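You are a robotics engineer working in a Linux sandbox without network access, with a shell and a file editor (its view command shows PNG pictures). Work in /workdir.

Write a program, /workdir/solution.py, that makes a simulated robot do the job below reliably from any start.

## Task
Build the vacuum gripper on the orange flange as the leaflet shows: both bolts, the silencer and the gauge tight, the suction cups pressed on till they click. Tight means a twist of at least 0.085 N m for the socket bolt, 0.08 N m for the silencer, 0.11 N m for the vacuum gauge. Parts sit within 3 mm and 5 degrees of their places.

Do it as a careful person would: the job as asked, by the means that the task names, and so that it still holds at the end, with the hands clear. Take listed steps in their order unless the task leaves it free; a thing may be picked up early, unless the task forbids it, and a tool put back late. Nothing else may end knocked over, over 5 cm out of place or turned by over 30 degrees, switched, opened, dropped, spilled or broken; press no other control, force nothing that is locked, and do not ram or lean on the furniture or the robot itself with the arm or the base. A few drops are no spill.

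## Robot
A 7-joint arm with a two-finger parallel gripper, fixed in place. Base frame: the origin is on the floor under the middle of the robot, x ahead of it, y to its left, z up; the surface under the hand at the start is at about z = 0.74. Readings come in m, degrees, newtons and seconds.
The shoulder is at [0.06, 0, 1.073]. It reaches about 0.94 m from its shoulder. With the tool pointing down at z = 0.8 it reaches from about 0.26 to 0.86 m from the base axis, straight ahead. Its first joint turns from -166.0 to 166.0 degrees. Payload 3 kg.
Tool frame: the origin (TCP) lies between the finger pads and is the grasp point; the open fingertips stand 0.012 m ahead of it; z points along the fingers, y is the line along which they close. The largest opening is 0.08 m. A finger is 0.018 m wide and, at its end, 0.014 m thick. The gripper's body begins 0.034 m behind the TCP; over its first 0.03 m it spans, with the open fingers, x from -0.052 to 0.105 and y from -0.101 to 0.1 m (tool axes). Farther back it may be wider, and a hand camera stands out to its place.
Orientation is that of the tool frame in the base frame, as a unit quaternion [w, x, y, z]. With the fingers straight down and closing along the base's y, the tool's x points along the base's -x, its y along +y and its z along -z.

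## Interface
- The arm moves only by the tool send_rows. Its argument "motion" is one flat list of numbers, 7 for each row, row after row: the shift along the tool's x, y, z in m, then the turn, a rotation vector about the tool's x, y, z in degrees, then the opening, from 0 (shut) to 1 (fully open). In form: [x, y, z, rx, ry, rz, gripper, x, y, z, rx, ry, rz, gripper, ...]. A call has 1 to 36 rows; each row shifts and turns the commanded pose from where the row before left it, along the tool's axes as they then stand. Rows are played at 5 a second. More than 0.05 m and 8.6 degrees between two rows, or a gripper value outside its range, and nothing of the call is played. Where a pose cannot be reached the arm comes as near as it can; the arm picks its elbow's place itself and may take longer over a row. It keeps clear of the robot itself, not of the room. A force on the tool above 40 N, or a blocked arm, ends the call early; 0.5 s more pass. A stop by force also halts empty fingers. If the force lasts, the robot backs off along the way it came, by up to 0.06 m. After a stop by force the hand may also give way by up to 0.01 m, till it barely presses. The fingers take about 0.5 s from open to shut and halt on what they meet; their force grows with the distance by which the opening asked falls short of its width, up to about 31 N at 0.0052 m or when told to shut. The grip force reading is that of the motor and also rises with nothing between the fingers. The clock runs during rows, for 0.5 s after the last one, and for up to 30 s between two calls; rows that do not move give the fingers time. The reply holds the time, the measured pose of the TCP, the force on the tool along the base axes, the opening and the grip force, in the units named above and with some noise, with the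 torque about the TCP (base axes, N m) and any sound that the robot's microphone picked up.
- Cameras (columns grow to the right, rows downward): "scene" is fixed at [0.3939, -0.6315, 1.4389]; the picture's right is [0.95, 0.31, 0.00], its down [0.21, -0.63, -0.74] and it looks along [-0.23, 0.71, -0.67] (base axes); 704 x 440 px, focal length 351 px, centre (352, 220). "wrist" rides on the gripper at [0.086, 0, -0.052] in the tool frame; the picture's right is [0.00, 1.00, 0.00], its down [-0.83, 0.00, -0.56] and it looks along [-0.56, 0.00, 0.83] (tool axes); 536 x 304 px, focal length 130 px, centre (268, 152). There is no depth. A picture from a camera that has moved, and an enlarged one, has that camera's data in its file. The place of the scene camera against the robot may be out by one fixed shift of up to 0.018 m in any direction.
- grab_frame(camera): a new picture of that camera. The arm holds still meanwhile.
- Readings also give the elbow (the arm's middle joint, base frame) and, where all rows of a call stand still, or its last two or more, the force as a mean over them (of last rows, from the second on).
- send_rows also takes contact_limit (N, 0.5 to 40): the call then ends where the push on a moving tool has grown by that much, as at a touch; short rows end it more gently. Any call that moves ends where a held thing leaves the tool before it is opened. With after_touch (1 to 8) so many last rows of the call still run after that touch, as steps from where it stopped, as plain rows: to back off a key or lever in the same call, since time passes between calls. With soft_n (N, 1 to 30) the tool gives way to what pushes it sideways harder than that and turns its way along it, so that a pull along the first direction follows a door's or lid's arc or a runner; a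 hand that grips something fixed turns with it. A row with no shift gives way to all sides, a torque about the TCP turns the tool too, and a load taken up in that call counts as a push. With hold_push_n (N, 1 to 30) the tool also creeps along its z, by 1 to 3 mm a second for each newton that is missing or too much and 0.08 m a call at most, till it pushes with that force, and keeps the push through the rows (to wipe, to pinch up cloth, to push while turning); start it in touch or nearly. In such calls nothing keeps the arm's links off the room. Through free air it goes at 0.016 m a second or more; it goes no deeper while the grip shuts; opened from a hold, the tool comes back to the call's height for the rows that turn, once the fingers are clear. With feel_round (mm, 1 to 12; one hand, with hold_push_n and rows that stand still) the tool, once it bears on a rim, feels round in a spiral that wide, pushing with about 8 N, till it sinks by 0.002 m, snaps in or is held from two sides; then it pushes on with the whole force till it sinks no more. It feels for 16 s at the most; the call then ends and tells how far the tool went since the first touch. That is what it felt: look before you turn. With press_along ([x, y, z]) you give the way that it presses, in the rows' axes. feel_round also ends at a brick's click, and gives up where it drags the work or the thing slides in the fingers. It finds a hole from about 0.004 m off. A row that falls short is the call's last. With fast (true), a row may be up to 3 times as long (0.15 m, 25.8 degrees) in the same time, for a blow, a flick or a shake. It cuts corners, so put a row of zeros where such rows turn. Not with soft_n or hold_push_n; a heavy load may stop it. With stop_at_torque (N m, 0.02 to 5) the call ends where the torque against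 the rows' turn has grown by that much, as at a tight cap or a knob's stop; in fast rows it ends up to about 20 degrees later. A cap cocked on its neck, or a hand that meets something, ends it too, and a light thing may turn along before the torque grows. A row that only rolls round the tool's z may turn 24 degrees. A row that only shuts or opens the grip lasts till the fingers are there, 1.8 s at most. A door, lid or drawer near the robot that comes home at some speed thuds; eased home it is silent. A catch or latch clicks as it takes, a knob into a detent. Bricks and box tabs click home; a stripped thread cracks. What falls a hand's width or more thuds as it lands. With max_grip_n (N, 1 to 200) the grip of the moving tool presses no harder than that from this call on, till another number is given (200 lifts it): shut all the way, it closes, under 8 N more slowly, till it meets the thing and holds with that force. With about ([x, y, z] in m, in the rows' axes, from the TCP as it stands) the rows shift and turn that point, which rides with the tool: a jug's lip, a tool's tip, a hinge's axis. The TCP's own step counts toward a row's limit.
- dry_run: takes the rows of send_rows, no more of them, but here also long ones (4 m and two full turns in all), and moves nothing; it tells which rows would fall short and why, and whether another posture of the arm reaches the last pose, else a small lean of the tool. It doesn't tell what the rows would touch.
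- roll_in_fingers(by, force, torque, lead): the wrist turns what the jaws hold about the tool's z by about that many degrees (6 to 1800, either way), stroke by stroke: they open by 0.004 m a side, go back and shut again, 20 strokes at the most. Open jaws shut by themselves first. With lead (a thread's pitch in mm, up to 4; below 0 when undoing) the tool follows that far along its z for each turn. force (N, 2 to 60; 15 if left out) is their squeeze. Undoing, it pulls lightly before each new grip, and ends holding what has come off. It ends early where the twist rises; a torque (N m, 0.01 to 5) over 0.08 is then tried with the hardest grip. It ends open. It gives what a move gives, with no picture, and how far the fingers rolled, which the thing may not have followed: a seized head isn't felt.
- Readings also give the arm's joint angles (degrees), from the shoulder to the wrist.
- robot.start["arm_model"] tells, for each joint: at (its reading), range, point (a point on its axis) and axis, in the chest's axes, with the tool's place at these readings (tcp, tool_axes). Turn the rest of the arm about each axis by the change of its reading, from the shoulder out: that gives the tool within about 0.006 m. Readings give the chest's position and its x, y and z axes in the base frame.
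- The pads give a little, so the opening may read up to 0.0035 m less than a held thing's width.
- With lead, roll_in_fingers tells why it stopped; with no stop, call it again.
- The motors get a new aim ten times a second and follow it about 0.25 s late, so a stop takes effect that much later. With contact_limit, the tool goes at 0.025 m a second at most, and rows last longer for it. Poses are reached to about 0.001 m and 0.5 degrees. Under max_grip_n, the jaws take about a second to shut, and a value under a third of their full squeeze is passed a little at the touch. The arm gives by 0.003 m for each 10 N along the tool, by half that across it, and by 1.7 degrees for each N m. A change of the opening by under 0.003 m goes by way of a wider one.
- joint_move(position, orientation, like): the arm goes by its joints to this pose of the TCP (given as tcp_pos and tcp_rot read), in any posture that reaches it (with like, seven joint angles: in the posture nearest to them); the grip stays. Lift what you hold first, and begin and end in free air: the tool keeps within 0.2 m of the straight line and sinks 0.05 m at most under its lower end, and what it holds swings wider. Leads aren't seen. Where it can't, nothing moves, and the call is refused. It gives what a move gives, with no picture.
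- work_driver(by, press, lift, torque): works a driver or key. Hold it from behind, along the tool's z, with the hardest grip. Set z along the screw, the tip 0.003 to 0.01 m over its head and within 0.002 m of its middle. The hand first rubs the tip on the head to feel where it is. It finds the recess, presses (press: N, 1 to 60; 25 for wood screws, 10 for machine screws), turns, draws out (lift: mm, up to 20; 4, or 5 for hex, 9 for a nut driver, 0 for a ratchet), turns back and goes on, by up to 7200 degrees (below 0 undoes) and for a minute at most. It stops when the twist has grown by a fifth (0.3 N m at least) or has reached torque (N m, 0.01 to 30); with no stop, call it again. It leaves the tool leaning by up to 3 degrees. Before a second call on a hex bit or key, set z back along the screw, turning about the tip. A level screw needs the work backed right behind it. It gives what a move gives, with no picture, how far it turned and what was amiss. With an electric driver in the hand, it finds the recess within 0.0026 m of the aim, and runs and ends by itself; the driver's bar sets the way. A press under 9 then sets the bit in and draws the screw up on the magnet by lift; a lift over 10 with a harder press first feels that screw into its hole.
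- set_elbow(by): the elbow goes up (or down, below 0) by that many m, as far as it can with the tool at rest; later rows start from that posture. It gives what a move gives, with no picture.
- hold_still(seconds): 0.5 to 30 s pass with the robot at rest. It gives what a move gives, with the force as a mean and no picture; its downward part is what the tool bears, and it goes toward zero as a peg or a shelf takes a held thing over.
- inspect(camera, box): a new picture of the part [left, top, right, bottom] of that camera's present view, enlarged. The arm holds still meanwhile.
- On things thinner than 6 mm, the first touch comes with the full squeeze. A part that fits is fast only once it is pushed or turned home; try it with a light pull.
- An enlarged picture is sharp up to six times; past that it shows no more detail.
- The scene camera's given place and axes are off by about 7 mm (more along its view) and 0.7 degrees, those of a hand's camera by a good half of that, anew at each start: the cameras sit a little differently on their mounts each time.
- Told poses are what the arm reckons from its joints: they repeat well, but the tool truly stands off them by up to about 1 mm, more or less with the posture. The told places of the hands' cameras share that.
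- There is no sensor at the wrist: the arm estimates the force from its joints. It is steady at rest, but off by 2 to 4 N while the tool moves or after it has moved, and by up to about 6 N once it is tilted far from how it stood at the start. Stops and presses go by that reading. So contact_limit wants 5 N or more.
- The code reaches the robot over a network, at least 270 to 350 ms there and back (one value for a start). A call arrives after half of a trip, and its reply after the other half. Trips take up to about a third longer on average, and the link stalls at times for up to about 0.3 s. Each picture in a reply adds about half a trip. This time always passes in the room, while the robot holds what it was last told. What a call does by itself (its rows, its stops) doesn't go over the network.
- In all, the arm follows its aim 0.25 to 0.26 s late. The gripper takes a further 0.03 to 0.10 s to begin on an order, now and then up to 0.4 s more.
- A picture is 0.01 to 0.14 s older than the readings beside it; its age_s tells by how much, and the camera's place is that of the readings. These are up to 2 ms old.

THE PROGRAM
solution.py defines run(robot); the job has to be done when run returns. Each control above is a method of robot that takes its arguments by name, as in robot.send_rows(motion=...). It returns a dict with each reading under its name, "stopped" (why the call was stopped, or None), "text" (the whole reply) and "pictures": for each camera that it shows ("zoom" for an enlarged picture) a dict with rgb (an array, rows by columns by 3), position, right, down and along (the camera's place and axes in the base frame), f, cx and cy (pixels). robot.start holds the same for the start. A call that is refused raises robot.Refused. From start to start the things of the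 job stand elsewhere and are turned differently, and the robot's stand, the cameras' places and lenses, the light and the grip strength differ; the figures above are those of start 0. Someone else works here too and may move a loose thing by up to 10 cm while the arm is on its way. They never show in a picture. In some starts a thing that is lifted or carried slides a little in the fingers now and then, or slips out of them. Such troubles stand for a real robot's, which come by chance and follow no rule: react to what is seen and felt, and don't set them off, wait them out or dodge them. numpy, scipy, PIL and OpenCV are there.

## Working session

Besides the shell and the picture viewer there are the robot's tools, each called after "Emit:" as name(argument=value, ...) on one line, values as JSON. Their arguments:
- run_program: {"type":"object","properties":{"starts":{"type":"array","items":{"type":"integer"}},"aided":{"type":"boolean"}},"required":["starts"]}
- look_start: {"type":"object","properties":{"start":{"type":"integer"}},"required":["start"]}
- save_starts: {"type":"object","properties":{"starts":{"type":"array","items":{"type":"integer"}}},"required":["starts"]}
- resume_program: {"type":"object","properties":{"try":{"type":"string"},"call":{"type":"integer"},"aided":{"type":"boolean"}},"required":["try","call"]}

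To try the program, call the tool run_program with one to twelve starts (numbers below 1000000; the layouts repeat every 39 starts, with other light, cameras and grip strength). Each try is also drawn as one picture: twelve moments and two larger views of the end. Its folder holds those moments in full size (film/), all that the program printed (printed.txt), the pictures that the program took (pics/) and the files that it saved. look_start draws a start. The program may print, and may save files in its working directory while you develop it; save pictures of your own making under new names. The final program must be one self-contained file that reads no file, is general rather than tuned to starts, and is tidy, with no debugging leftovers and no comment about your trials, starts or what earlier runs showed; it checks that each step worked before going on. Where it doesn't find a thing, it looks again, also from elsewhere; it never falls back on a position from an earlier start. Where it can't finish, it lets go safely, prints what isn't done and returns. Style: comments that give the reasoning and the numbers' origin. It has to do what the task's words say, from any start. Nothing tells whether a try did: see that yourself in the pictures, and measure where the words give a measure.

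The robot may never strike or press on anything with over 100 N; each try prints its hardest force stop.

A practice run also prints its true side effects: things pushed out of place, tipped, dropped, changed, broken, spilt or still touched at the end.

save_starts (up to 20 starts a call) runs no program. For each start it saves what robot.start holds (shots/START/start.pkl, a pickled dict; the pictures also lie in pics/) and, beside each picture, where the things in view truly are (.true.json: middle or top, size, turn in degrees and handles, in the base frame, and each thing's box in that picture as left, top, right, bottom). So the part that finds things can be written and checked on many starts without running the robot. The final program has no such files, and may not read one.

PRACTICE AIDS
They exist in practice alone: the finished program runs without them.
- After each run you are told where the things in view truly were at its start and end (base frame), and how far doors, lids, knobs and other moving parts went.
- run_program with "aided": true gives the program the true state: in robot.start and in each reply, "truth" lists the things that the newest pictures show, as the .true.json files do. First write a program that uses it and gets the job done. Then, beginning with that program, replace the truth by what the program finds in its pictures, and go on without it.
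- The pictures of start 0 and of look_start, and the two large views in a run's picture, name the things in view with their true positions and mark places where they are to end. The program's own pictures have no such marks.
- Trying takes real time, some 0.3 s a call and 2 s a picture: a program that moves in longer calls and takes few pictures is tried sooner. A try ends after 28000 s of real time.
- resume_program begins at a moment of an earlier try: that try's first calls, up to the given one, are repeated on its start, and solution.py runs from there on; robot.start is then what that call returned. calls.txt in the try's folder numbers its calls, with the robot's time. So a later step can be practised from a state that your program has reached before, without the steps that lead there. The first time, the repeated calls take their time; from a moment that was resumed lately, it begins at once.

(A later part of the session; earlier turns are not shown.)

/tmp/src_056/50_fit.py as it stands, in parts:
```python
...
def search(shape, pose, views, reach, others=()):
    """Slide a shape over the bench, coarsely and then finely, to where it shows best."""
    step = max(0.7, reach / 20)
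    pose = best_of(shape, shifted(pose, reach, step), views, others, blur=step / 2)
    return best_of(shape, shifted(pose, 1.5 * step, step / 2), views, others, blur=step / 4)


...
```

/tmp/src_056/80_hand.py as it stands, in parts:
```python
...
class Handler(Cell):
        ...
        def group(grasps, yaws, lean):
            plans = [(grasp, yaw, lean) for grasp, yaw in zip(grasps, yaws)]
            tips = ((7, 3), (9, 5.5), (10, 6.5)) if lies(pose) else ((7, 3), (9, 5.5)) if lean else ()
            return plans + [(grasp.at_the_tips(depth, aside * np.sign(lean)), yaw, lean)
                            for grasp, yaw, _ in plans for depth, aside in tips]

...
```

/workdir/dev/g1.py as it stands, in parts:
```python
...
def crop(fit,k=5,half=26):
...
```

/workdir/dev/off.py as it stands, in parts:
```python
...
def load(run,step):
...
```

```bash
cd /workdir; cp solution.py /tmp/solution_058.py; ls runs/058_start189; cat runs/058_start189/printed.txt; cat src/90_job.py
```

```text
calls.txt
film
film.png
pics
printed.txt
solution.py
putting in bolt 2: the hand cannot get at the socket bolt
the vacuum gauge: the vacuum gauge has been moved
The gripper is built.
# ---------------------------------------------------------------- the job

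# Heights of the parts' undersides over the plate's, from the sizes of the parts and their holes:
# where they first meet the plate, where those with a thread rest before they are turned, and where they end.
BOLT_ENTRY, BOLT_RESTING, BOLT_SEAT = 7.0, -15.0, -19.0
CARTRIDGE_ENTRY, CARTRIDGE_SEAT = 26.5, 7.0
SILENCER_ENTRY, SILENCER_RESTING, SILENCER_SEAT = 43.0, 23.2, 20.0
GAUGE_ENTRY, GAUGE_RESTING, GAUGE_SEAT = 37.6, 35.2, 32.1
CUP_ENTRY, CUP_SEAT = 46.5, 40.3
SMALL_PARTS = (bolt_kind, cartridge_kind, silencer_kind, gauge_kind, cup_kind)
ALL_ROUND = np.arange(0, 360, 5)
UPRIGHT_REACH = 797  # from the shoulder, with the fingers straight down and the elbow not quite straight


class Job(Handler):
    """The leaflet's steps, each with its check."""

    def __init__(self, robot):
        super().__init__(robot)
        self.plate = None  # once it is built in
        self.key_facing = None  # how the key's handle was turned when it was found
        self.trails = {}  # for each kind that has been slid aside, where each slide began

    # -- getting hold of a part

    def move_away(self, thing):
        """Carry a thing to a free place. False if the hand cannot get at it."""
        plan = self.plan_grasp(thing)
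        if plan:
            self.pick(thing, plan)
        if self.held:
            self.put_down()
        return bool(plan)

    def make_room(self, thing, most_lean=90):
        """Take one step toward getting at a thing. False if nothing would help."""
        neighbours = [other for other in self.others(thing)
                      if other.kind in SMALL_PARTS + (disc_kind,) and not other.mounted]
        neighbours = sorted(neighbours, key=lambda other: np.linalg.norm(other.middle - thing.middle))[:4]
        if self.plan_grasp(thing, self.others(*neighbours), most_lean):
            for count in (1, 2, 3, 4):
                for away in itertools.combinations(neighbours, count):
                    if self.plan_grasp(thing, self.others(*away), most_lean) and any(map(self.move_away, away)):
                        return True
        if thing.kind is plate_kind and self.distance(thing) > UPRIGHT_REACH:
            return self.draw_nearer(thing, thing, thing, most_lean, neighbours)
        # The key stands 100 mm tall, so it shuts off what lies behind it from a leaning hand.
        return any(self.draw_nearer(key, self.block(), thing, most_lean, neighbours) for key in self.loose(key_kind)
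                   if np.linalg.norm(key.middle - thing.middle) < 180 and self.in_its_hole(key))

    def draw_nearer(self, thing, foot, wanted, most_lean, movable):
        """Slide a thing on its foot just far enough to get at the `wanted` one, or move a part out of its way."""
        inward = azimuth(self.arm.shoulder - thing.middle)
        steps = [place(turn(z=inward + swing), (by, 0, 0))
                 for by in (25, 40, 55, 70, 85) for swing in (0, 25, -25, 50, -50)]

        def helps(step):
            moved = {mover: Thing(mover.kind, shift(*step) @ mover.pose) for mover in (thing, foot)}
            then = [moved.get(other, other) for other in self.others(*movable)]
            return self.plan_grasp(moved.get(wanted, wanted), then, most_lean)

        # It may come a little less far than the hand, so 8 mm are kept in reserve.
        return any(self.may_slide(thing, foot, step) and helps(step) and helps(step * (1 - 8 / np.linalg.norm(step)))
                   and self.work_along(thing, foot, step)
                   for step in sorted(steps, key=lambda step: len(self.in_the_way((thing, foot), step))))

    def may_slide(self, thing, foot, step):
        """Whether all that is in the way of a slide can be got out of it."""
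        return all(other.kind in SMALL_PARTS + (board_kind,) and not other.mounted
                   for other in self.in_the_way((thing, foot), step))

    def work_along(self, thing, foot, step):
        """Slide a thing by `step`, or first get one thing out of its way. False if neither can be done."""
        blockers, ahead = self.in_the_way((thing, foot), step), 40 * step / np.linalg.norm(step)
        if blockers:
            return any(self.move_away(other) if other.kind in SMALL_PARTS
                       else self.may_slide(other, other, ahead) and self.work_along(other, other, ahead)
                       for other in blockers)
        plan = self.plan_slide(thing, foot, step)
        if plan:
            self.trails.setdefault(thing.kind.name, []).append(thing.middle)
            self.slide(thing, plan, step)
        return bool(plan)

    def fetch(self, kind, pose, yaws):
        """Take a loose part so that it can be put at `pose`, regrasping as needed. Returns the hand's yaw there."""
        def placing(thing, grip):
            # A cup held at more of a slant would swing in the fingers when it is pressed.
            if abs(upright_lean(grip)) > (32 if kind is cup_kind else LEAN_LIMIT) or abs(grip[1, 2]) > 0.1:
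                return []
            # The plate hides the flange unless the camera looks past one of its long sides.
            if kind is plate_kind and abs(grip[1, 0]) < 0.75:
                return []
            return self.plan_placing(thing, grip, pose, yaws)

        def suits(grip):
            # A round part is held alike from all sides, which saves most of the reckoning.
            alike = tuple(np.round(grip[:3, 2:] if len(yaws) > 1 else grip, 2).flat)
            if alike not in tried:
                tried[alike] = placing(thing, grip)
            return tried[alike]

        # Each round takes a part, or clears the way to one; a part on its head takes three rounds to right.
        for _ in range(12):
            if self.held:
                if self.held.kind is kind and not self.grasp.rough:
                    for yaw in placing(self.held, self.grip):
                        return yaw
                self.put_down()
            loose = sorted(self.loose(kind), key=lambda thing: (
                not thing.perched, round(tilt_of(thing.pose) / 45), np.linalg.norm(thing.middle - pose[:3, 3])))
            if not loose:
                raise Trouble(f"no loose {kind.name} is to be seen")
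            lean, tried = 30 if kind is plate_kind else 90, {}
            for thing in loose:
                plan = self.plan_grasp(thing, most_lean=lean, suits=suits) or self.plan_grasp(thing, most_lean=lean)
                if plan:
                    self.pick(thing, plan)
                    break
            else:
                if not any(self.make_room(thing, lean) for thing in loose):
                    raise Trouble(f"the hand cannot get at the {kind.name}")
        raise Trouble(f"no way was found to hold the {kind.name} upright")

    def clear_under_plate(self):
        """Move the parts that the hand could not well reach when their turn has come."""
        plate = Thing(plate_kind, raised(self.flange.pose, DISC.length))
        fittings = [Thing(kind, plate.pose @ shift(*seat)) for kind, seat in (
            (silencer_kind, (0, 0, SILENCER_SEAT)), (gauge_kind, (*PORT_PLACE, GAUGE_SEAT)),
            *((cup_kind, (*stem, CUP_SEAT)) for stem in STEM_PLACES))]

        def hemmed_in(thing):
            fixed = [other for other in self.others() if other.kind not in SMALL_PARTS + (plate_kind,)] + [plate]
            fixed += fittings * (thing.kind is cup_kind) + fittings[:1] * (thing.kind is gauge_kind)
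            return not self.plan_grasp(thing, fixed, most_lean=20)

        for _ in range(10):
            near = [thing for thing in self.others() if thing.kind in SMALL_PARTS
                    and np.linalg.norm((thing.middle - plate.middle)[:2]) < 300]
            if self.held or not any(self.move_away(part) or self.make_room(part) for part in filter(hemmed_in, near)):
                return

    # -- putting it in

    def insert(self, base, seat, entry, yaw, force):
        """Put the held part on its seat in `base`; the depth reached, or a cup's click, tells that it is in."""
        arm, kind = self.arm, self.held.kind

        def short():
            return arm.pose[2, 3] - tool[2, 3]

        def home():
            return any("snap" in sound for sound in arm.sounds) if kind is cup_kind else short() < 1.5

        for attempt in range(3):
            tool = self.bring(base, seat, entry, yaw)
            arm.sounds.clear()
            # The arm gives by 0.3 mm a newton, so it has to aim that far past the seat.
            arm.lower(raised(tool, -0.25 * force), force)
            if not home() and short() < 2.5 and kind is cup_kind:
                # The cup is on its stem but has not clicked; 35 N stays under the robot's own stop at 40.
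                arm.lower(raised(tool, -10), 35)
                if short() < 0.7:
                    return
            if not home() and attempt:
                # It has missed the hole twice: feel for that in a small spiral.
                arm.leave_to("send_rows", motion=[0.0] * 7 * 5, hold_push_n=min(force, 24), feel_round=3,
                             press_along=[float(value) for value in -arm.aim[2, :3]])
            if home():
                return
            arm.go(raised(arm.aim, 20), speed=30)
        raise Trouble(f"the {kind.name} does not go in")

    def height_over(self, base, thing, highest):
        """How high a part stands on `base`, seen from the hand's present place; None if it does not show."""
        pose = Fit(base.kind.shape, base.pose, [self.look_at(base.body)], (1, 1, 1, 0, 0, 0.3), self.near(base)).pose
        guess = pose @ invert(base.pose) @ thing.pose
        view, near = self.look_at(thing.body, (thing.kind.shape, raised(guess, highest))), self.near(thing)
        guesses = [best_of(thing.kind.shape, [raised(guess, by) for by in span(low, high, 0.4)], [view], near)
                   for low, high in ((-5, 5), (-5, highest))]
        fit = max((Fit(thing.kind.shape, guess, [view], (0.3, 0.3, 2, 0.5, 0.5, 0), near) for guess in guesses),
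                  key=lambda fit: fit.support)
        return (invert(pose) @ fit.pose)[2, 3] if fit.support > 0.4 else None

    def confirm(self, base, thing, entry):
        """See that a part is at its seat, from a second side if need be."""
        arm, wanted = self.arm, (invert(base.pose) @ thing.pose)[2, 3]
        for swing in (0, 70, -140):
            if swing or np.linalg.norm((arm.pose[:3, 3] - thing.middle)[:2]) > 50:
                self.travel(hand_pose((*thing.middle[:2], FLANGE_TOP + 130), yaw_of(arm.pose) + swing))
            height = self.height_over(base, thing, entry + 2)
            # The task allows 3 mm, of which one is left for the error of the measurement.
            if height is not None and abs(height - wanted) < 2.0:
                return
        thing.mounted = False
        if height is None:
            self.things.remove(thing)
        else:
            thing.pose, thing.perched = raised(thing.pose, height - wanted), True
        raise Trouble(f"the {thing.kind.name} is not at its seat")

    def built_in(self, kind, pose):
        """The part of this kind that has already been put in at `pose`, or None."""
        return next((thing for thing in self.things if thing.kind is kind and thing.mounted
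                     and np.linalg.norm((thing.pose - pose)[:2, 3]) < 8), None)

    def mount(self, kind, base, seat, entry, yaws=ALL_ROUND, force=12):
        """Fetch a part, put it at `seat` on `base`, which it meets at the height `entry`, and check it."""
        thing, entry = self.built_in(kind, base.pose @ seat), entry - seat[2, 3]
        if not thing:
            yaw = self.fetch(kind, base.pose @ seat, yaws)
            try:
                self.insert(base, seat, entry, yaw, force)
            except Trouble:
                # If it has left the fingers right over its seat, it may well be there.
                if self.arm.width > 3 or np.linalg.norm((self.arm.pose - base.pose @ seat)[:2, 3]) > 25:
                    raise
            thing = self.let_go()
            thing.pose, thing.mounted = base.pose @ seat, True
            self.withdraw(55)
            if kind is cup_kind and "pop" in " ".join(self.arm.sounds).split("snap")[-1]:
                thing.mounted, thing.perched = False, True
                raise Trouble("the suction cup has popped off again")
        self.confirm(base, thing, entry)
        return thing

    # -- the leaflet's steps

    def fit_disc(self):
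        # Disc and plate go on only one way round, and first meet the dowels 24 mm over the flange.
        self.mount(disc_kind, self.flange, np.eye(4), 24, [None])

    def fit_plate(self):
        if self.loose(plate_kind):
            self.clear_under_plate()
        self.plate = self.mount(plate_kind, self.flange, shift(z=DISC.length), 24, [None], 14)

    def set_bolt(self, x, y):
        # The fingers pass the boss only with the camera side facing away from it.
        outward = azimuth(self.plate.pose[:3, :2] @ (x, y))
        self.mount(bolt_kind, self.plate, shift(x, y, BOLT_RESTING), BOLT_ENTRY, outward + span(-30, 30, 5), force=8)

    def take_key(self):
        """Hold the key along the tool's axis. If it has slid or was lying, stand it in its hole and take it anew."""
        for _ in range(10):
            if self.held:
                self.check_grip()
                if not self.holds(key_kind) or self.grasp.rough:
                    self.put_down()
                elif np.hypot(*self.grip[:2, 3]) > 4 or self.grip[2, 3] > HANDLE_LEVEL + 5 or tilt_of(self.grip) < 177:
                    self.return_key()
                else:
                    return
            if not self.loose(key_kind):
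                raise Trouble("the hex key is not to be seen")
            key = self.loose(key_kind)[0]
            # The robot turns a key about the tool's axis, so the hand must not lean when it takes a standing one.
            lean = 0 if is_standing_key(key) else 90
            plan = (self.plan_grasp(key, most_lean=lean, suits=lambda grip: can_stand(key_kind, grip))
                    or self.plan_grasp(key, most_lean=lean))
            if self.key_facing is None:
                self.key_facing = azimuth(key.pose[:, 0])
            if plan:
                self.pick(key, plan)
            elif not self.make_room(key, lean):
                break
        raise Trouble("the hand cannot get hold of the hex key")

    def in_its_hole(self, key):
        """Whether the key stands in the drilled block, where it has some play."""
        pose = invert(self.block().pose @ KEY_SEAT) @ key.pose
        return np.linalg.norm(pose[:3, 3]) < 10 and tilt_of(pose) < 20

    def turn_back(self, key):
        """The turn that brings the key's handle, which is alike at both ends, back to how it was found."""
        return wrap(2 * (self.key_facing - azimuth(key.pose[:, 0]))) / 2

    def block(self):
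        for block in self.loose(block_kind):
            return block
        raise Trouble("the drilled block is not to be seen")

    def tighten_bolt(self, x, y):
        """Drive the bolt until the twist has risen twice running, with its head down on the plate."""
        arm, plate = self.arm, self.plate
        head, tight = shift(x, y, BOLT_RESTING + BOLT.length), 0
        for _ in range(14):
            self.take_key()
            if np.linalg.norm((arm.pose @ self.grip - plate.pose @ head)[:3, 3]) > 20:
                yaws = self.plan_placing(self.held, self.grip, raised(plate.pose @ head, 5), ALL_ROUND)
                if not yaws:
                    raise Trouble("there is no room for the key over the bolt")
                self.bring(plate, head, 3, yaws[0])
            else:
                above = holding(self.grip, raised(plate.pose @ head, 4), yaw_of(arm.pose))
                arm.go(raised(above, 7), speed=30)
                arm.home_in(above, UP, self.grip[:3, 3], within=0.7)
            # 0.25 N m is three times what is asked, and well over the wrist's own friction of 0.1.
            reply = arm.leave_to("work_driver", by=3600, press=10, lift=5, torque=0.25)
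            tip = (invert(plate.pose) @ arm.pose @ self.grip)[2, 3]
            # At the end the tip stands some 4 mm deep in a head that bears on the plate.
            seated = "twist" in (reply["stopped"] or "") and tip < BOLT_SEAT + BOLT.length - 2.5
            tight = tight + 1 if seated else 0
            arm.go(raised(arm.aim, 8), speed=20)
            if tight > 1 and reply["turned"] < 30:
                return arm.go(raised(arm.aim, 25), speed=50)
        raise Trouble("the bolt does not come tight")

    def return_key(self):
        """Stand the held key in its hole: turned as it was found, if the hand can get there so."""
        block, yaws = self.block(), [None]
        facing = azimuth(self.held.pose[:, 0]) + self.turn_back(self.held)
        seat = KEY_SEAT @ turn(z=facing - azimuth((block.pose @ KEY_SEAT)[:, 0]))
        if tilt_of(self.grip) < 165 or not self.arm.posture(holding(self.grip, block.pose @ seat, None)):
            yaws = self.plan_placing(self.held, self.grip, block.pose @ seat, ALL_ROUND)
        if not yaws:
            raise Trouble("there is no room to stand the hex key in its hole")
        self.insert(block, seat, 17, yaws[0], force=7)
        self.let_go()
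        self.withdraw(50)

    def put_key_back(self):
        """Leave the key in its hole, turned to within half of the 30 degrees that the task allows."""
        for _ in range(3):
            if self.holds(key_kind) and not self.grasp.rough:
                self.return_key()
            keys = [] if self.held else self.loose(key_kind)
            if any(self.in_its_hole(key) and abs(self.turn_back(key)) < 15 for key in keys):
                return
            self.take_key()
        raise Trouble("the hex key does not stand as it was found")

    def fit_cartridge(self):
        self.mount(cartridge_kind, self.plate, shift(z=CARTRIDGE_SEAT), CARTRIDGE_ENTRY, force=14)

    def twist_home(self, opening):
        """Turn a seated part on with the hardest grip, and open without turning back. Returns the twist that it bore.

        Rolling may end a few degrees back from the seat, so the last turn is made by hand.
        """
        arm = self.arm

        def step():
            arm.play([arm.aim @ turn(z=2), arm.aim @ turn(z=4)])
            return arm.reply["moment"][2]

        # The reading includes the wrist's own friction, which shows while the fingers are open.
        idle = np.mean([step() for _ in range(3)][1:])
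        arm.jaws(0, 200)
        twists = [0.0]
        # 0.2 N m, read twice running, is well over what the task asks of either part.
        while len(twists) < 9 and min(twists[-2:]) < 0.2:
            twists.append(step() - idle)
        arm.jaws(opening)
        return np.mean(twists[-2:])

    def screw_on(self, kind, x, y, entry, resting, seat, lead, torque):
        """Set a part on its thread and turn it down, until it bears more than `torque` and shows at its seat."""
        arm, plate, grasp = self.arm, self.plate, GRASPS[kind]
        thing = (self.built_in(kind, plate.pose @ shift(x, y))
                 or self.mount(kind, plate, shift(x, y, resting), entry, force=8))
        # It is taken anew, square and centred, since the wrist turns it about the tool's axis.
        points = self.obstacles()
        tools = [grasp.tool(plate.pose @ shift(x, y, (resting + seat) / 2 + 1), yaw, 0) for yaw in ALL_ROUND]
        tool = min((tool for tool in tools if -150 < arm.wrist_turn(tool) < 60),
                   key=lambda tool: self.strain(tool) - min(self.room(tool, grasp.opening, points), 4))
        arm.opening = grasp.opening
        self.travel(raised(tool, 25))
        arm.home_in(tool, UP)
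        tool = raised(tool, (seat - resting) / 2)
        for _ in range(5):
            # The wrist's own friction adds 0.1 N m to what the robot feels.
            reply = arm.leave_to("roll_in_fingers", by=1440, force=15, torque=torque + 0.1, lead=lead)
            arm.jaws(grasp.opening)
            arm.go(raised(arm.aim, 12), raised(tool, 12), speed=40)
            arm.home_in(tool, UP)
            borne = self.twist_home(grasp.opening) if reply["stopped"] else 0
            if borne > torque + 0.05:
                break
        self.withdraw(55)
        thing.pose = plate.pose @ shift(x, y, seat)
        height = self.height_over(plate, thing, 6)
        if borne <= torque + 0.05 or height is None or height > seat + 1.2:
            raise Trouble(f"the {kind.name} does not come tight")

    def fit_silencer(self):
        self.screw_on(silencer_kind, 0, 0, SILENCER_ENTRY, SILENCER_RESTING, SILENCER_SEAT, lead=1.4, torque=0.08)

    def fit_gauge(self):
        self.screw_on(gauge_kind, *PORT_PLACE, GAUGE_ENTRY, GAUGE_RESTING, GAUGE_SEAT, lead=1.0, torque=0.11)

    def press_cup(self, x, y):
        self.mount(cup_kind, self.plate, shift(x, y, CUP_SEAT), CUP_ENTRY, force=28)

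    def slide_back(self, kind):
        """Slide the key with its block, or the peg board, back the way it came, which also undoes its swing."""
        trail = self.trails.get(kind.name, [])
        for _ in range(2 * len(trail) + 4):
            if not trail:
                return
            if not self.loose(kind):
                raise Trouble(f"the {kind.name} is not to be seen")
            thing = self.loose(kind)[0]
            foot, step = self.block() if kind is key_kind else thing, (trail[-1] - thing.middle) * [1, 1, 0]
            if np.linalg.norm(step) < 10:
                trail.pop()
                continue
            # It has passed the fixed things before, and the loose ones that stand within the first 10 mm.
            clear = all(other.mounted for other in self.in_the_way((thing, foot), step, 10))
            plan = clear and self.plan_slide(thing, foot, step)
            if not plan:
                break
            self.slide(thing, plan, step)
        raise Trouble(f"the {foot.kind.name} cannot be slid back to its place")

    # -- the whole

    def steps(self):
        """Name, method and arguments of each step, in the leaflet's order."""
        yield "finding the flange", self.find_flange, ()
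        yield "looking over the bench", self.survey, ()
        yield "the adapter disc", self.fit_disc, ()
        yield "the gripper plate", self.fit_plate, ()
        for number, spot in enumerate(BOLT_PLACES, 1):
            yield f"putting in bolt {number}", self.set_bolt, spot
        for number, spot in enumerate(BOLT_PLACES, 1):
            yield f"tightening bolt {number}", self.tighten_bolt, spot
        yield "putting the key back", self.put_key_back, ()
        yield "the ejector cartridge", self.fit_cartridge, ()
        yield "the silencer", self.fit_silencer, ()
        yield "the vacuum gauge", self.fit_gauge, ()
        for number, spot in enumerate(STEM_PLACES, 1):
            yield f"suction cup {number}", self.press_cup, spot
        yield "putting the block back", self.slide_back, (key_kind,)
        yield "putting the peg board back", self.slide_back, (board_kind,)

    def recover(self, thorough=False):
        """After trouble: get clear, see what is in the fingers and look over the bench again."""
        arm = self.arm
        arm.leave_to("hold_still", seconds=1.0)
        with contextlib.suppress(Trouble):
            self.withdraw(40)
        self.untwist()
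        if self.held:
            try:
                self.check_grip()
            except Trouble:
                if arm.width > 3:
                    self.put_down()
                else:
                    self.things.remove(self.held)
                    self.held = None
        if not self.held:
            arm.jaws(60)
        if self.flange:
            self.survey(thorough)
        # The trouble may have come from the way that a part is held, so a small one is taken afresh.
        if self.held and self.held.kind in SMALL_PARTS:
            self.put_down()

    def attempt(self, name, step, given):
        """Do one step, with a fresh look after each trouble. False if six goes do not get it done."""
        for count in range(6):
            try:
                if count:
                    self.recover(thorough=count > 1)
                step(*given)
                return True
            except (Trouble, self.arm.robot.Refused) as trouble:
                print(f"{name}: {trouble}")
        return False

    def give_up(self):
        """Leave nothing in the fingers."""
        for way in (self.recover, self.return_key if self.holds(key_kind) else self.put_down):
            try:
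                if self.held:
                    way()
            except (Trouble, self.arm.robot.Refused) as trouble:
                print(f"letting go: {trouble}")

    def work(self):
        """Go through the steps as far as they work, and end with the hand clear."""
        steps = list(self.steps())
        while steps and self.attempt(*steps[0]):
            steps.pop(0)
        if self.held:
            self.give_up()
        # What has been slid aside goes back even if the gripper cannot be finished.
        for name, step, given in steps[1:]:
            if step == self.slide_back and not self.held and self.attempt(name, step, given):
                steps.remove((name, step, given))
        self.arm.play(self.arm.line(raised(self.arm.aim, 60), 100))
        print("Not done: " + ", ".join(name for name, _, _ in steps) if steps else "The gripper is built.")


def run(robot):
    Job(robot).work()
```

View /workdir/runs/058_start189/film.png

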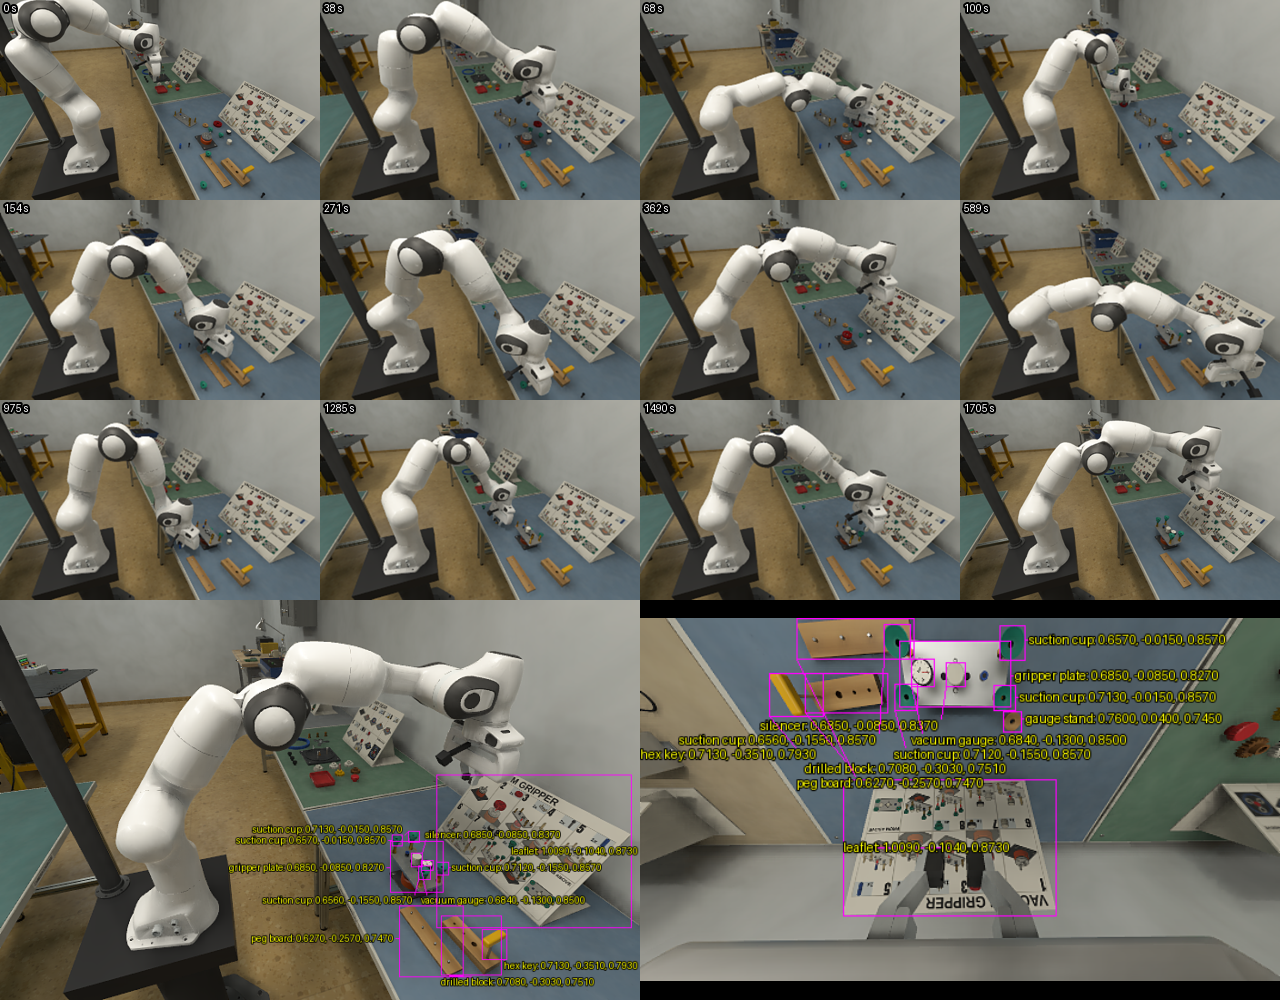

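```bash
cd /workdir; head -5 runs/058_start189/calls.txt; ls runs/058_start189/film; ls runs/058_start189/pics | wc -l; ls runs/058_start189/pics | grep scene | head -50; ls -d runs/*start{33,72,111,150,1047,1086}* 2>/dev/null; python3 - <<'E'
import glob,re
for d in sorted(glob.glob('/workdir/runs/*_start*')):
    n=int(re.search(r'start(\d+)',d).group(1))
    if n%39==189%39: print(d)
E
```

```text
1 0.2 s grab_frame
2 3.8 s send_rows
3 5.5 s send_rows
4 5.8 s inspect
5 9.3 s send_rows
00_0s.png
01_38s.png
02_68s.png
03_100s.png
04_154s.png
05_271s.png
06_362s.png
07_589s.png
08_975s.png
09_1285s.png
10_1490s.png
11_1705s.png
786
000_scene.json
000_scene.png
runs/033_start33
runs/040_start111
runs/051_start150
/workdir/runs/033_start33
/workdir/runs/040_start111
/workdir/runs/051_start150
/workdir/runs/058_start189
```

```bash
cd /workdir; cat src/70_cell.py; cat dev/plain.py; cat dv.sh; cat blob.sh
```

```text
# ---------------------------------------------------------------- knowing the bench and moving over it

POST_BEARING = 140  # of the upright post on the back left corner of the robot's base, as the scene camera shows it


class Cell:
    """The arm, its camera and what is known of the things on the bench."""

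    def __init__(self, robot):
        self.arm = Arm(robot)
        self.camera = HandCamera(self.arm)
        self.things = []
        self.flange = self.bench = self.cloth = self.search = None
        # The thing in the fingers, its pose in the tool's frame (now and at first), and how it was taken.
        self.held = self.grip = self.first_grip = self.grasp = self.lean = None

    def loose(self, kind):
        return [thing for thing in self.things if thing.kind is kind and not thing.mounted]

    def holds(self, kind):
        return self.held is not None and self.held.kind is kind

    def others(self, *but):
        """All things but these and the held one."""
        return [thing for thing in self.things if thing is not self.held and thing not in but]

    def distance(self, thing):
        return np.linalg.norm((thing.middle - self.arm.shoulder)[:2])

    def obstacles(self, *but):
        return np.concatenate([np.zeros((0, 3))] + [thing.skin for thing in self.others(*but)])

    # -- clearance

    def room(self, tool, opening, points, load=False):
        """The least gap between `points` or the bench and a hand that comes in along its own axis."""
        slabs = np.array(finger_slabs(opening) + HAND_SLABS, float)
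        if load:
            skin = place(self.grip, self.held.kind.skin)
            slabs = np.r_[slabs, [[skin.min(0), skin.max(0)]]]
        lowest = (tool[2, 3] + (slabs * tool[2, :3]).min(1).sum(1)).min() - BENCH
        local = place(invert(tool), points)
        local = local[(np.abs(local[:, :2]) < 150).all(1) & (local[:, 2] < slabs[:, 1, 2].max() + 30)]
        slabs[:, 0, 2] = -1000
        outside = np.maximum(np.maximum(slabs[:, :1] - local, local - slabs[:, 1:]), 0)
        return min(np.sqrt((outside ** 2).sum(2).min(initial=900)), 3 * lowest)

    def reachable(self, tool, points):
        """Whether the arm gets there with its wrist, some 65 mm in radius, clear of everything."""
        posture = self.arm.posture(tool)
        if posture is None:
            return False
        wrist = posture[1][5]
        return wrist[2] > BENCH + 100 and np.linalg.norm(points - wrist, axis=1).min() > 90

    def can_set_down(self, tool, points, rise):
        """Whether the arm can come down to a pose from `rise` above it, and then draw back along the fingers."""
        return all(self.reachable(pose, points) for pose in (tool, raised(tool, rise), backed(tool, 55)))

    def within_reach(self, tool, radius):
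        """The same pose, drawn in to at most `radius` from the shoulder."""
        out = (tool[:3, 3] - self.arm.shoulder) * [1, 1, 0]
        return shift(*(out * min(0.0, radius / np.linalg.norm(out) - 1))) @ tool

    def route(self, start, goal):
        """Stops on the way up, across and down to the goal, no higher than is needed to pass over everything."""
        arm, points = self.arm, self.obstacles()

        def room(tool):
            return self.room(tool, max(arm.width, arm.opening), points, self.held is not None)

        def clear(stops, least):
            return all(room(tool) > least for a, b in zip(stops, stops[1:])
                       for tool in arm.between(a, b, lambda far, angle: 1 + int(max(far / 10, angle / 5))))

        def climb(tool, height):
            # The hand crosses upright and short of full stretch, where it is free to turn.
            top = self.within_reach(hand_pose((*tool[:2, 3], height), yaw_of(tool)), 740)
            firsts = [raised(tool, np.clip(height - tool[2, 3], 0, rise)) for rise in (30, 0, 60, 100)]
            firsts += [backed(tool, 50)] * int(height - tool[2, 3] > 50)
            # An arm near full stretch cannot rise straight up, so it goes as little of that way as it may.
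            for first in sorted(firsts, key=lambda first: 0 if arm.posture(first) else 1 + gap(tool, first)[0]):
                if clear([tool, first, top], min(room(tool) - 1, 5)):
                    return [tool, first, top]
            return None

        for height in max(start[2, 3], goal[2, 3]) + np.arange(0, 300, 15):
            up, down = climb(start, height), climb(goal, height)
            if up and down and clear([up[-1], down[-1]], 14):
                stops = up + down[::-1]
                return [stop for before, stop in zip(stops, stops[1:]) if max(gap(before, stop)) > 0.01]
        raise Trouble("there is no clear way for the hand")

    def travel(self, goal):
        self.arm.go(*self.route(self.arm.aim, goal) or [goal], speed=200)

    def untwist(self, most=70):
        """Near its own shoulder the arm can wind up between its first and third joints; this unwinds it."""
        arm = self.arm
        if abs(arm.reply["joint angles"][2]) > most:
            # In a move by its joints the hand may sink by 50 mm, and the leaflet stands 265 mm tall.
            arm.play(arm.line(raised(arm.aim, BENCH + 340 + 100 * bool(self.held) - arm.aim[2, 3]), 150))
            tool = self.within_reach(hand_pose(arm.aim[:3, 3], azimuth(arm.shoulder - arm.aim[:3, 3])), 650)
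            x, y, z, w = Rotation.from_matrix(tool[:3, :3]).as_quat().tolist()
            like = [arm.bearing(tool), 20.0, 0.0, 90.0, 0.0, 70.0, 0.0]
            arm.leave_to("joint_move", position=(tool[:3, 3] / 1000).tolist(), orientation=[w, x, y, z],
                         like=[float(angle) for angle in like])

    def leave_post(self):
        """An arm that begins behind the post on its base swings back, folds in and comes round on the inside."""
        arm = self.arm
        if wrap(arm.bearing(arm.aim), -90) > POST_BEARING - 45 and arm.meets_itself(arm.swung(arm.aim, 45)):
            # The post stands 280 mm from the shoulder. Folded in, the hand turns its slim back to it and passes.
            back, front = POST_BEARING + 38, POST_BEARING - 60
            for bearing, out, over in ((POST_BEARING + 5, 460, 20), (back, 460, 20), (back, 300, 250), (back, 100, 340),
                                       (POST_BEARING, 100, 340), (front + 30, 100, 340), (front, 100, 340),
                                       (front, 300, 250), (front, 500, 20)):
                arm.go(arm.swung(hand_pose(arm.shoulder + [out, 0, over], 180), bearing), speed=200)

    # -- looking

    def paint(self, view):
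        """Sort a picture's pixels into paints, leaving out the fingers and what they hold."""
        sort_paints(view, self.cloth)
        tool = self.camera.tool_at(view)
        wipe(view, Shape(slabs=finger_slabs(self.arm.width)), tool)
        if self.held:
            wipe(view, self.held.kind.shape, tool @ self.grip)
        return view

    def look_at(self, *bodies):
        """A close-up of (shape, pose) bodies; it knows what the hand hides in it."""
        points = np.concatenate([place(pose, shape.skin(8)) for shape, pose in bodies])
        margin = dots((-6, 6), (-6, 6), (-6, 6))
        view = self.camera.close_up((points[:, None] + margin).reshape(-1, 3))
        view.tool = self.camera.tool_at(view)
        view.screens = [(hand_shape(self.arm.width), view.tool)]
        return view

    def check_bench(self):
        """See that the loose things near the hand are still there: none may show bare bench instead."""
        view = self.paint(self.camera.whole())
        for thing in self.others():
            if not thing.mounted and np.linalg.norm((thing.middle - self.arm.pose[:3, 3])[:2]) < 200:
                seen = paints_at(view, place(thing.pose, thing.kind.patches[0][1]))
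                if (seen & CLOTH > 0).mean() > 0.85:
                    raise Trouble(f"the {thing.kind.name} has been moved")

    def look_for_flange(self):
        """About where the flange is; if it does not show from here, the arm rises and swings round to look."""
        arm = self.arm
        lookout = self.within_reach(hand_pose((*arm.aim[:2, 3], BENCH + 330), yaw_of(arm.aim)), 550)
        for swing in (None, 0, 30, 60, 30, 0, -30, -60):
            if swing is not None:
                arm.go(arm.swung(lookout, min(arm.bearing(lookout) + swing, POST_BEARING - 30)))
            score, spot = spot_flange(self.camera.whole())
            if score > 0.02:  # the flange scores 0.03 to 0.13, other orange things under 0.01
                return np.array([*spot[:2], FLANGE_TOP])
        raise Trouble("the orange flange is not to be seen")

    def find_flange(self):
        """Find the flange, and calibrate the hand camera on it."""
        arm, camera = self.arm, self.camera
        self.leave_post()
        spot = self.look_for_flange()
        facing = azimuth(spot - arm.shoulder) + 180
        over = self.within_reach(hand_pose(spot + 200 * UP, facing) @ shift(x=20), 740)
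        arm.go(over, speed=200)
        # The plans reckon with the elbow up, and the arm may have begun with it swung aside.
        with contextlib.suppress(arm.robot.Refused):
            self.untwist(20)
        arm.go(over, speed=200)
        view = camera.close_up(spot + dots((-90, 90), (-90, 90), (-40, 0)))
        pose = search(FLANGE_FACE, shift(*spot), [view], 55)
        pose = best_of(FLANGE, spun(pose @ turn(z=facing + 90), 90, 1.5), [view], blur=0.8)
        pose = Fit(FLANGE, pose, [view], (3, 3, 5, 0, 0, 3)).pose
        pose = raised(pose, FLANGE_TOP - pose[2, 3])
        # Four quarter turns of the wrist show the camera's shift; two looks from farther back show its tilt.
        views = []
        for swing, back, up in ((90, 0, 95), (0, 0, 95), (0, 70, 110), (-90, 70, 95), (-90, 0, 95), (-180, 0, 95)):
            arm.go(self.within_reach(hand_pose(pose[:3, 3] + up * UP, facing - swing) @ shift(x=-back), 775), speed=200)
            views.append(camera.close_up(place(pose, dots((-55, 55), (-45, 45), (-42, 0)))))
        # The flange is screwed down square to the bench, so its pose serves as the bench's frame too.
        camera.correction, self.bench = calibrate(views, pose)
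        for view in views:
            view.pose = view.told @ camera.correction
        # Its two ways round differ only in which dowel is the thick one.
        pose = max((self.bench, self.bench @ turn(z=180)), key=lambda pose: Fit(
            DOWELS, pose, views, (0.1, 0.1, 1, 0, 0, 0.1), [(FLANGE_FACE, pose)], (0.6, 0.4)).support)
        self.flange = Thing(flange_kind, pose, mounted=True)
        self.things = [self.flange]

    def survey(self, thorough=False):
        """Look over the bench from 280 mm up and find all that is not yet built in.

        Four places along the bench show all of it. Six more are tried if a thing is missing, or to be `thorough`.
        """
        known = [thing for thing in self.things if thing.mounted or thing.perched]
        wanted = [(kind, count - sum(thing.kind is kind for thing in known + [self.held] if thing))
                  for kind, count in INVENTORY]
        views = []
        for last, places in ((False, ((-170, -30), (40, -30), (250, -30), (0, 110))),
                             (True, ((-230, 90), (-330, -130), (-60, -170), (190, -170), (400, -130), (260, 90)))):
            for x, y in places:
                tool = hand_pose(place(self.bench, (x, y, 230)), azimuth(self.bench[:, 0]) - 90)
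                tool = self.within_reach(tool, 740)
                if self.arm.posture(tool):
                    self.travel(tool)
                    views.append(self.camera.mosaic())
                    self.untwist()
            if self.cloth is None:
                # Most of the bench round the flange is bare, so the median there is the bench's own tint.
                ground = grid(span(-200, 300, 10), span(-200, 150, 10), [-50])[:, :, 0]
                pixels = views[1].project(place(self.bench, ground))
                self.cloth = np.median(views[1].sample(tints(views[1]), pixels)[views[1].shows(pixels)], 0)
            self.search = Search([self.paint(view) for view in views], self.bench, known)
            if not any(thing.kind is leaflet_kind for thing in known):
                # The leaflet leans back somewhere behind the flange; it is only needed as an obstacle.
                pose, _ = sweep(leaflet_kind, turn(x=-34), self.bench @ shift(0, 220, -50), views, 100, 60)
                self.search.add(Thing(leaflet_kind, pose, mounted=True))
            missing = thorough
            for kind, count in wanted:
                if count and self.search.find(kind, count, persist=last) < count:
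                    missing = True
                elif kind is block_kind:
                    missing |= not self.search.find_key(self.search.things[-1], self.holds(key_kind))
            self.things = self.search.things + [self.held] * bool(self.held)
            if not missing:
                break


exec(open('/workdir/dev/sv.py').read())
def recal(run,twin,step):
    """State of a dev run on the same layout, with the camera calibrated from a plain run's pictures."""
    c=load(twin,step); d=f'/workdir/runs/{run}'
    zs=sorted(int(f.split('/')[-1].split('_')[0]) for f in glob.glob(d+'/pics/*_zoom.json'))
    views=[pic(d,f'{z:03d}_zoom',np.eye(4)) for z in zs[1:7]]
    corr,b=calibrate(views,c.bench); c.camera.correction=corr
    move=b@invert(c.bench); c.bench=b
    for t in c.things: t.pose=move@t.pose
    d,G=surveys(run)
    v=[mosaic(d,ns,corr) for ns in G[0]]; c.arm.width=60
    ground = grid(span(-200, 300, 10), span(-200, 150, 10), [-50])[:, :, 0]
    pixels = v[1].project(place(c.bench, ground)); c.cloth=np.median(v[1].sample(tints(v[1]), pixels)[v[1].shows(pixels)], 0)
    return c,d,G
def feed(c,d,group):
    views=[mosaic(d,ns,c.camera.correction) for ns in group]; it=iter(views)
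    c.travel=lambda tool:None; c.untwist=lambda:None; c.camera.mosaic=lambda:next(it); return views
#!/bin/bash
cd /workdir; ./build.sh dev/dbg.py dev/x1.py "$@"
#!/bin/bash
# blob.sh RUN STEP : make dev/blob.py, print call number
python3 - "$@" <<'P'
import sys,glob,zlib,base64,pickle
d=(glob.glob(f'/workdir/runs/{sys.argv[1]}')+glob.glob(f'/workdir/runs/{sys.argv[1]}*'))[0]; b=open(f'{d}/state{int(sys.argv[2]):02d}.pkl','rb').read()
open('/workdir/dev/blob.py','w').write("BLOB='%s'\n"%base64.b64encode(zlib.compress(b)).decode()); print(d,'call',pickle.loads(b)['calls'])
P
```

```bash
cd /workdir; python3 - <<'E'
from PIL import Image
import glob
fs=sorted(glob.glob('runs/058_start189/film/*.png'))
ims=[Image.open(f) for f in fs]; print(ims[0].size)
W,H=ims[0].size
box=(int(W*.5),int(H*.6),int(W*.95),H)
sel=[0,6,7,8,10,11]
cs=[ims[i].crop(box).resize((570,316),Image.LANCZOS) for i in sel]
o=Image.new('RGB',(570*3,316*2))
for k,c in enumerate(cs): o.paste(c,((k%3)*570,(k//3)*316))
o.save('/tmp/a.png')
E
cat runs/051_start150/printed.txt; grep -i -E "slide|board" runs/051_start150/log.txt | head -20; python3 - <<'E'
import json,glob
rows=[]
for f in sorted(glob.glob('/workdir/runs/058_start189/pics/*_wrist.json'),key=lambda f:int(f.split('/')[-1].split('_')[0])):
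    j=json.load(open(f)); rows.append((f.split('/')[-1],j))
print(len(rows), rows[0][1].keys())
E
```

```text
(640, 400)
the adapter disc: the adapter disc is not where it was seen
the adapter disc: the adapter disc is not in the fingers as it should be
putting in bolt 2: the arm did not get where it was sent (stopped in row 17: the held thing left the tool; the commanded pose is now the measured one)
The gripper is built.
     peg board [ 627. -256.  748.] tilt 0 0.00
     peg board [ 628. -256.  748.] tilt 0 0.00
     peg board [ 627. -256.  748.] tilt 0 0.00
     peg board [ 628. -257.  748.] tilt 0 0.00
==== 17 putting the peg board back t=1363 call=642 [ -7.  19.   6. 116.  -3.  44. -44.]
27 dict_keys(['position', 'right', 'down', 'along', 'f', 'cx', 'cy', 'age_s'])
```

View /tmp/a.png

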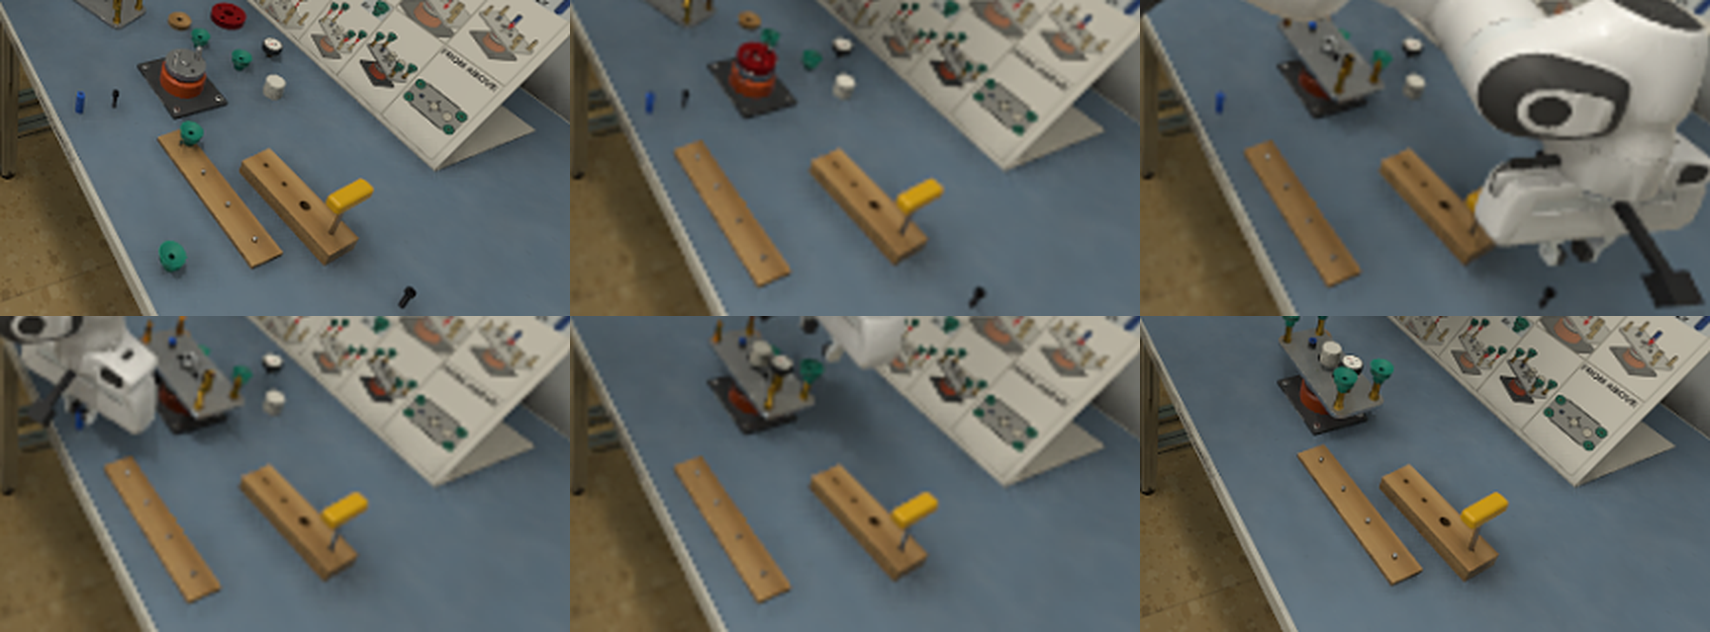

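```bash
cd /workdir; python3 - <<'E'
from PIL import Image, ImageDraw
import glob,json,numpy as np
fl={178:(.509,.531),179:(.509,.46),180:(.509,.389),181:(.335,.535),182:(.545,.495),183:(.509,.53),184:(.545,.495),185:(.615,.353),186:(.439,.53),187:(.735,-.035),188:(.685,-.085),189:(.685,-.085)}
o=Image.new('RGB',(400*4,330*3))
for k,(s,xy) in enumerate(fl.items()):
    d=f'runs/058_start{s}/pics'
    fs=sorted(glob.glob(d+'/*_zoom.json'),key=lambda f:int(f.split('/')[-1].split('_')[0]))
    best=None
    for f in fs[::-1]:
        j=json.load(open(f)); im=Image.open(f[:-5]+'.png'); W,H=im.size
        ok=True; P=[]
        for dx in(-.07,.07):
          for dy in(-.07,.07):
            p=np.array([xy[0]+dx,xy[1]+dy,.82])-j['position']; z=p@j['along']
            u=j['cx']+j['f']*(p@j['right'])/z; v=j['cy']+j['f']*(p@j['down'])/z; P.append((u,v))
        P=np.array(P); c=P.mean(0)
        if z>0 and 0.2*W<c[0]<0.8*W and .2*H<c[1]<.8*H: best=(f,im); break
    f,im=best; im=im.copy(); im.thumbnail((400,330)); o.paste(im,((k%4)*400,(k//4)*330)); ImageDraw.Draw(o).text(((k%4)*400+3,(k//4)*330+3),f'{s} {f.split("/")[-1]} of {fs[-1].split("/")[-1]}',fill='yellow')
o.save('/tmp/a.png')
E
```

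```text
(no output)
```

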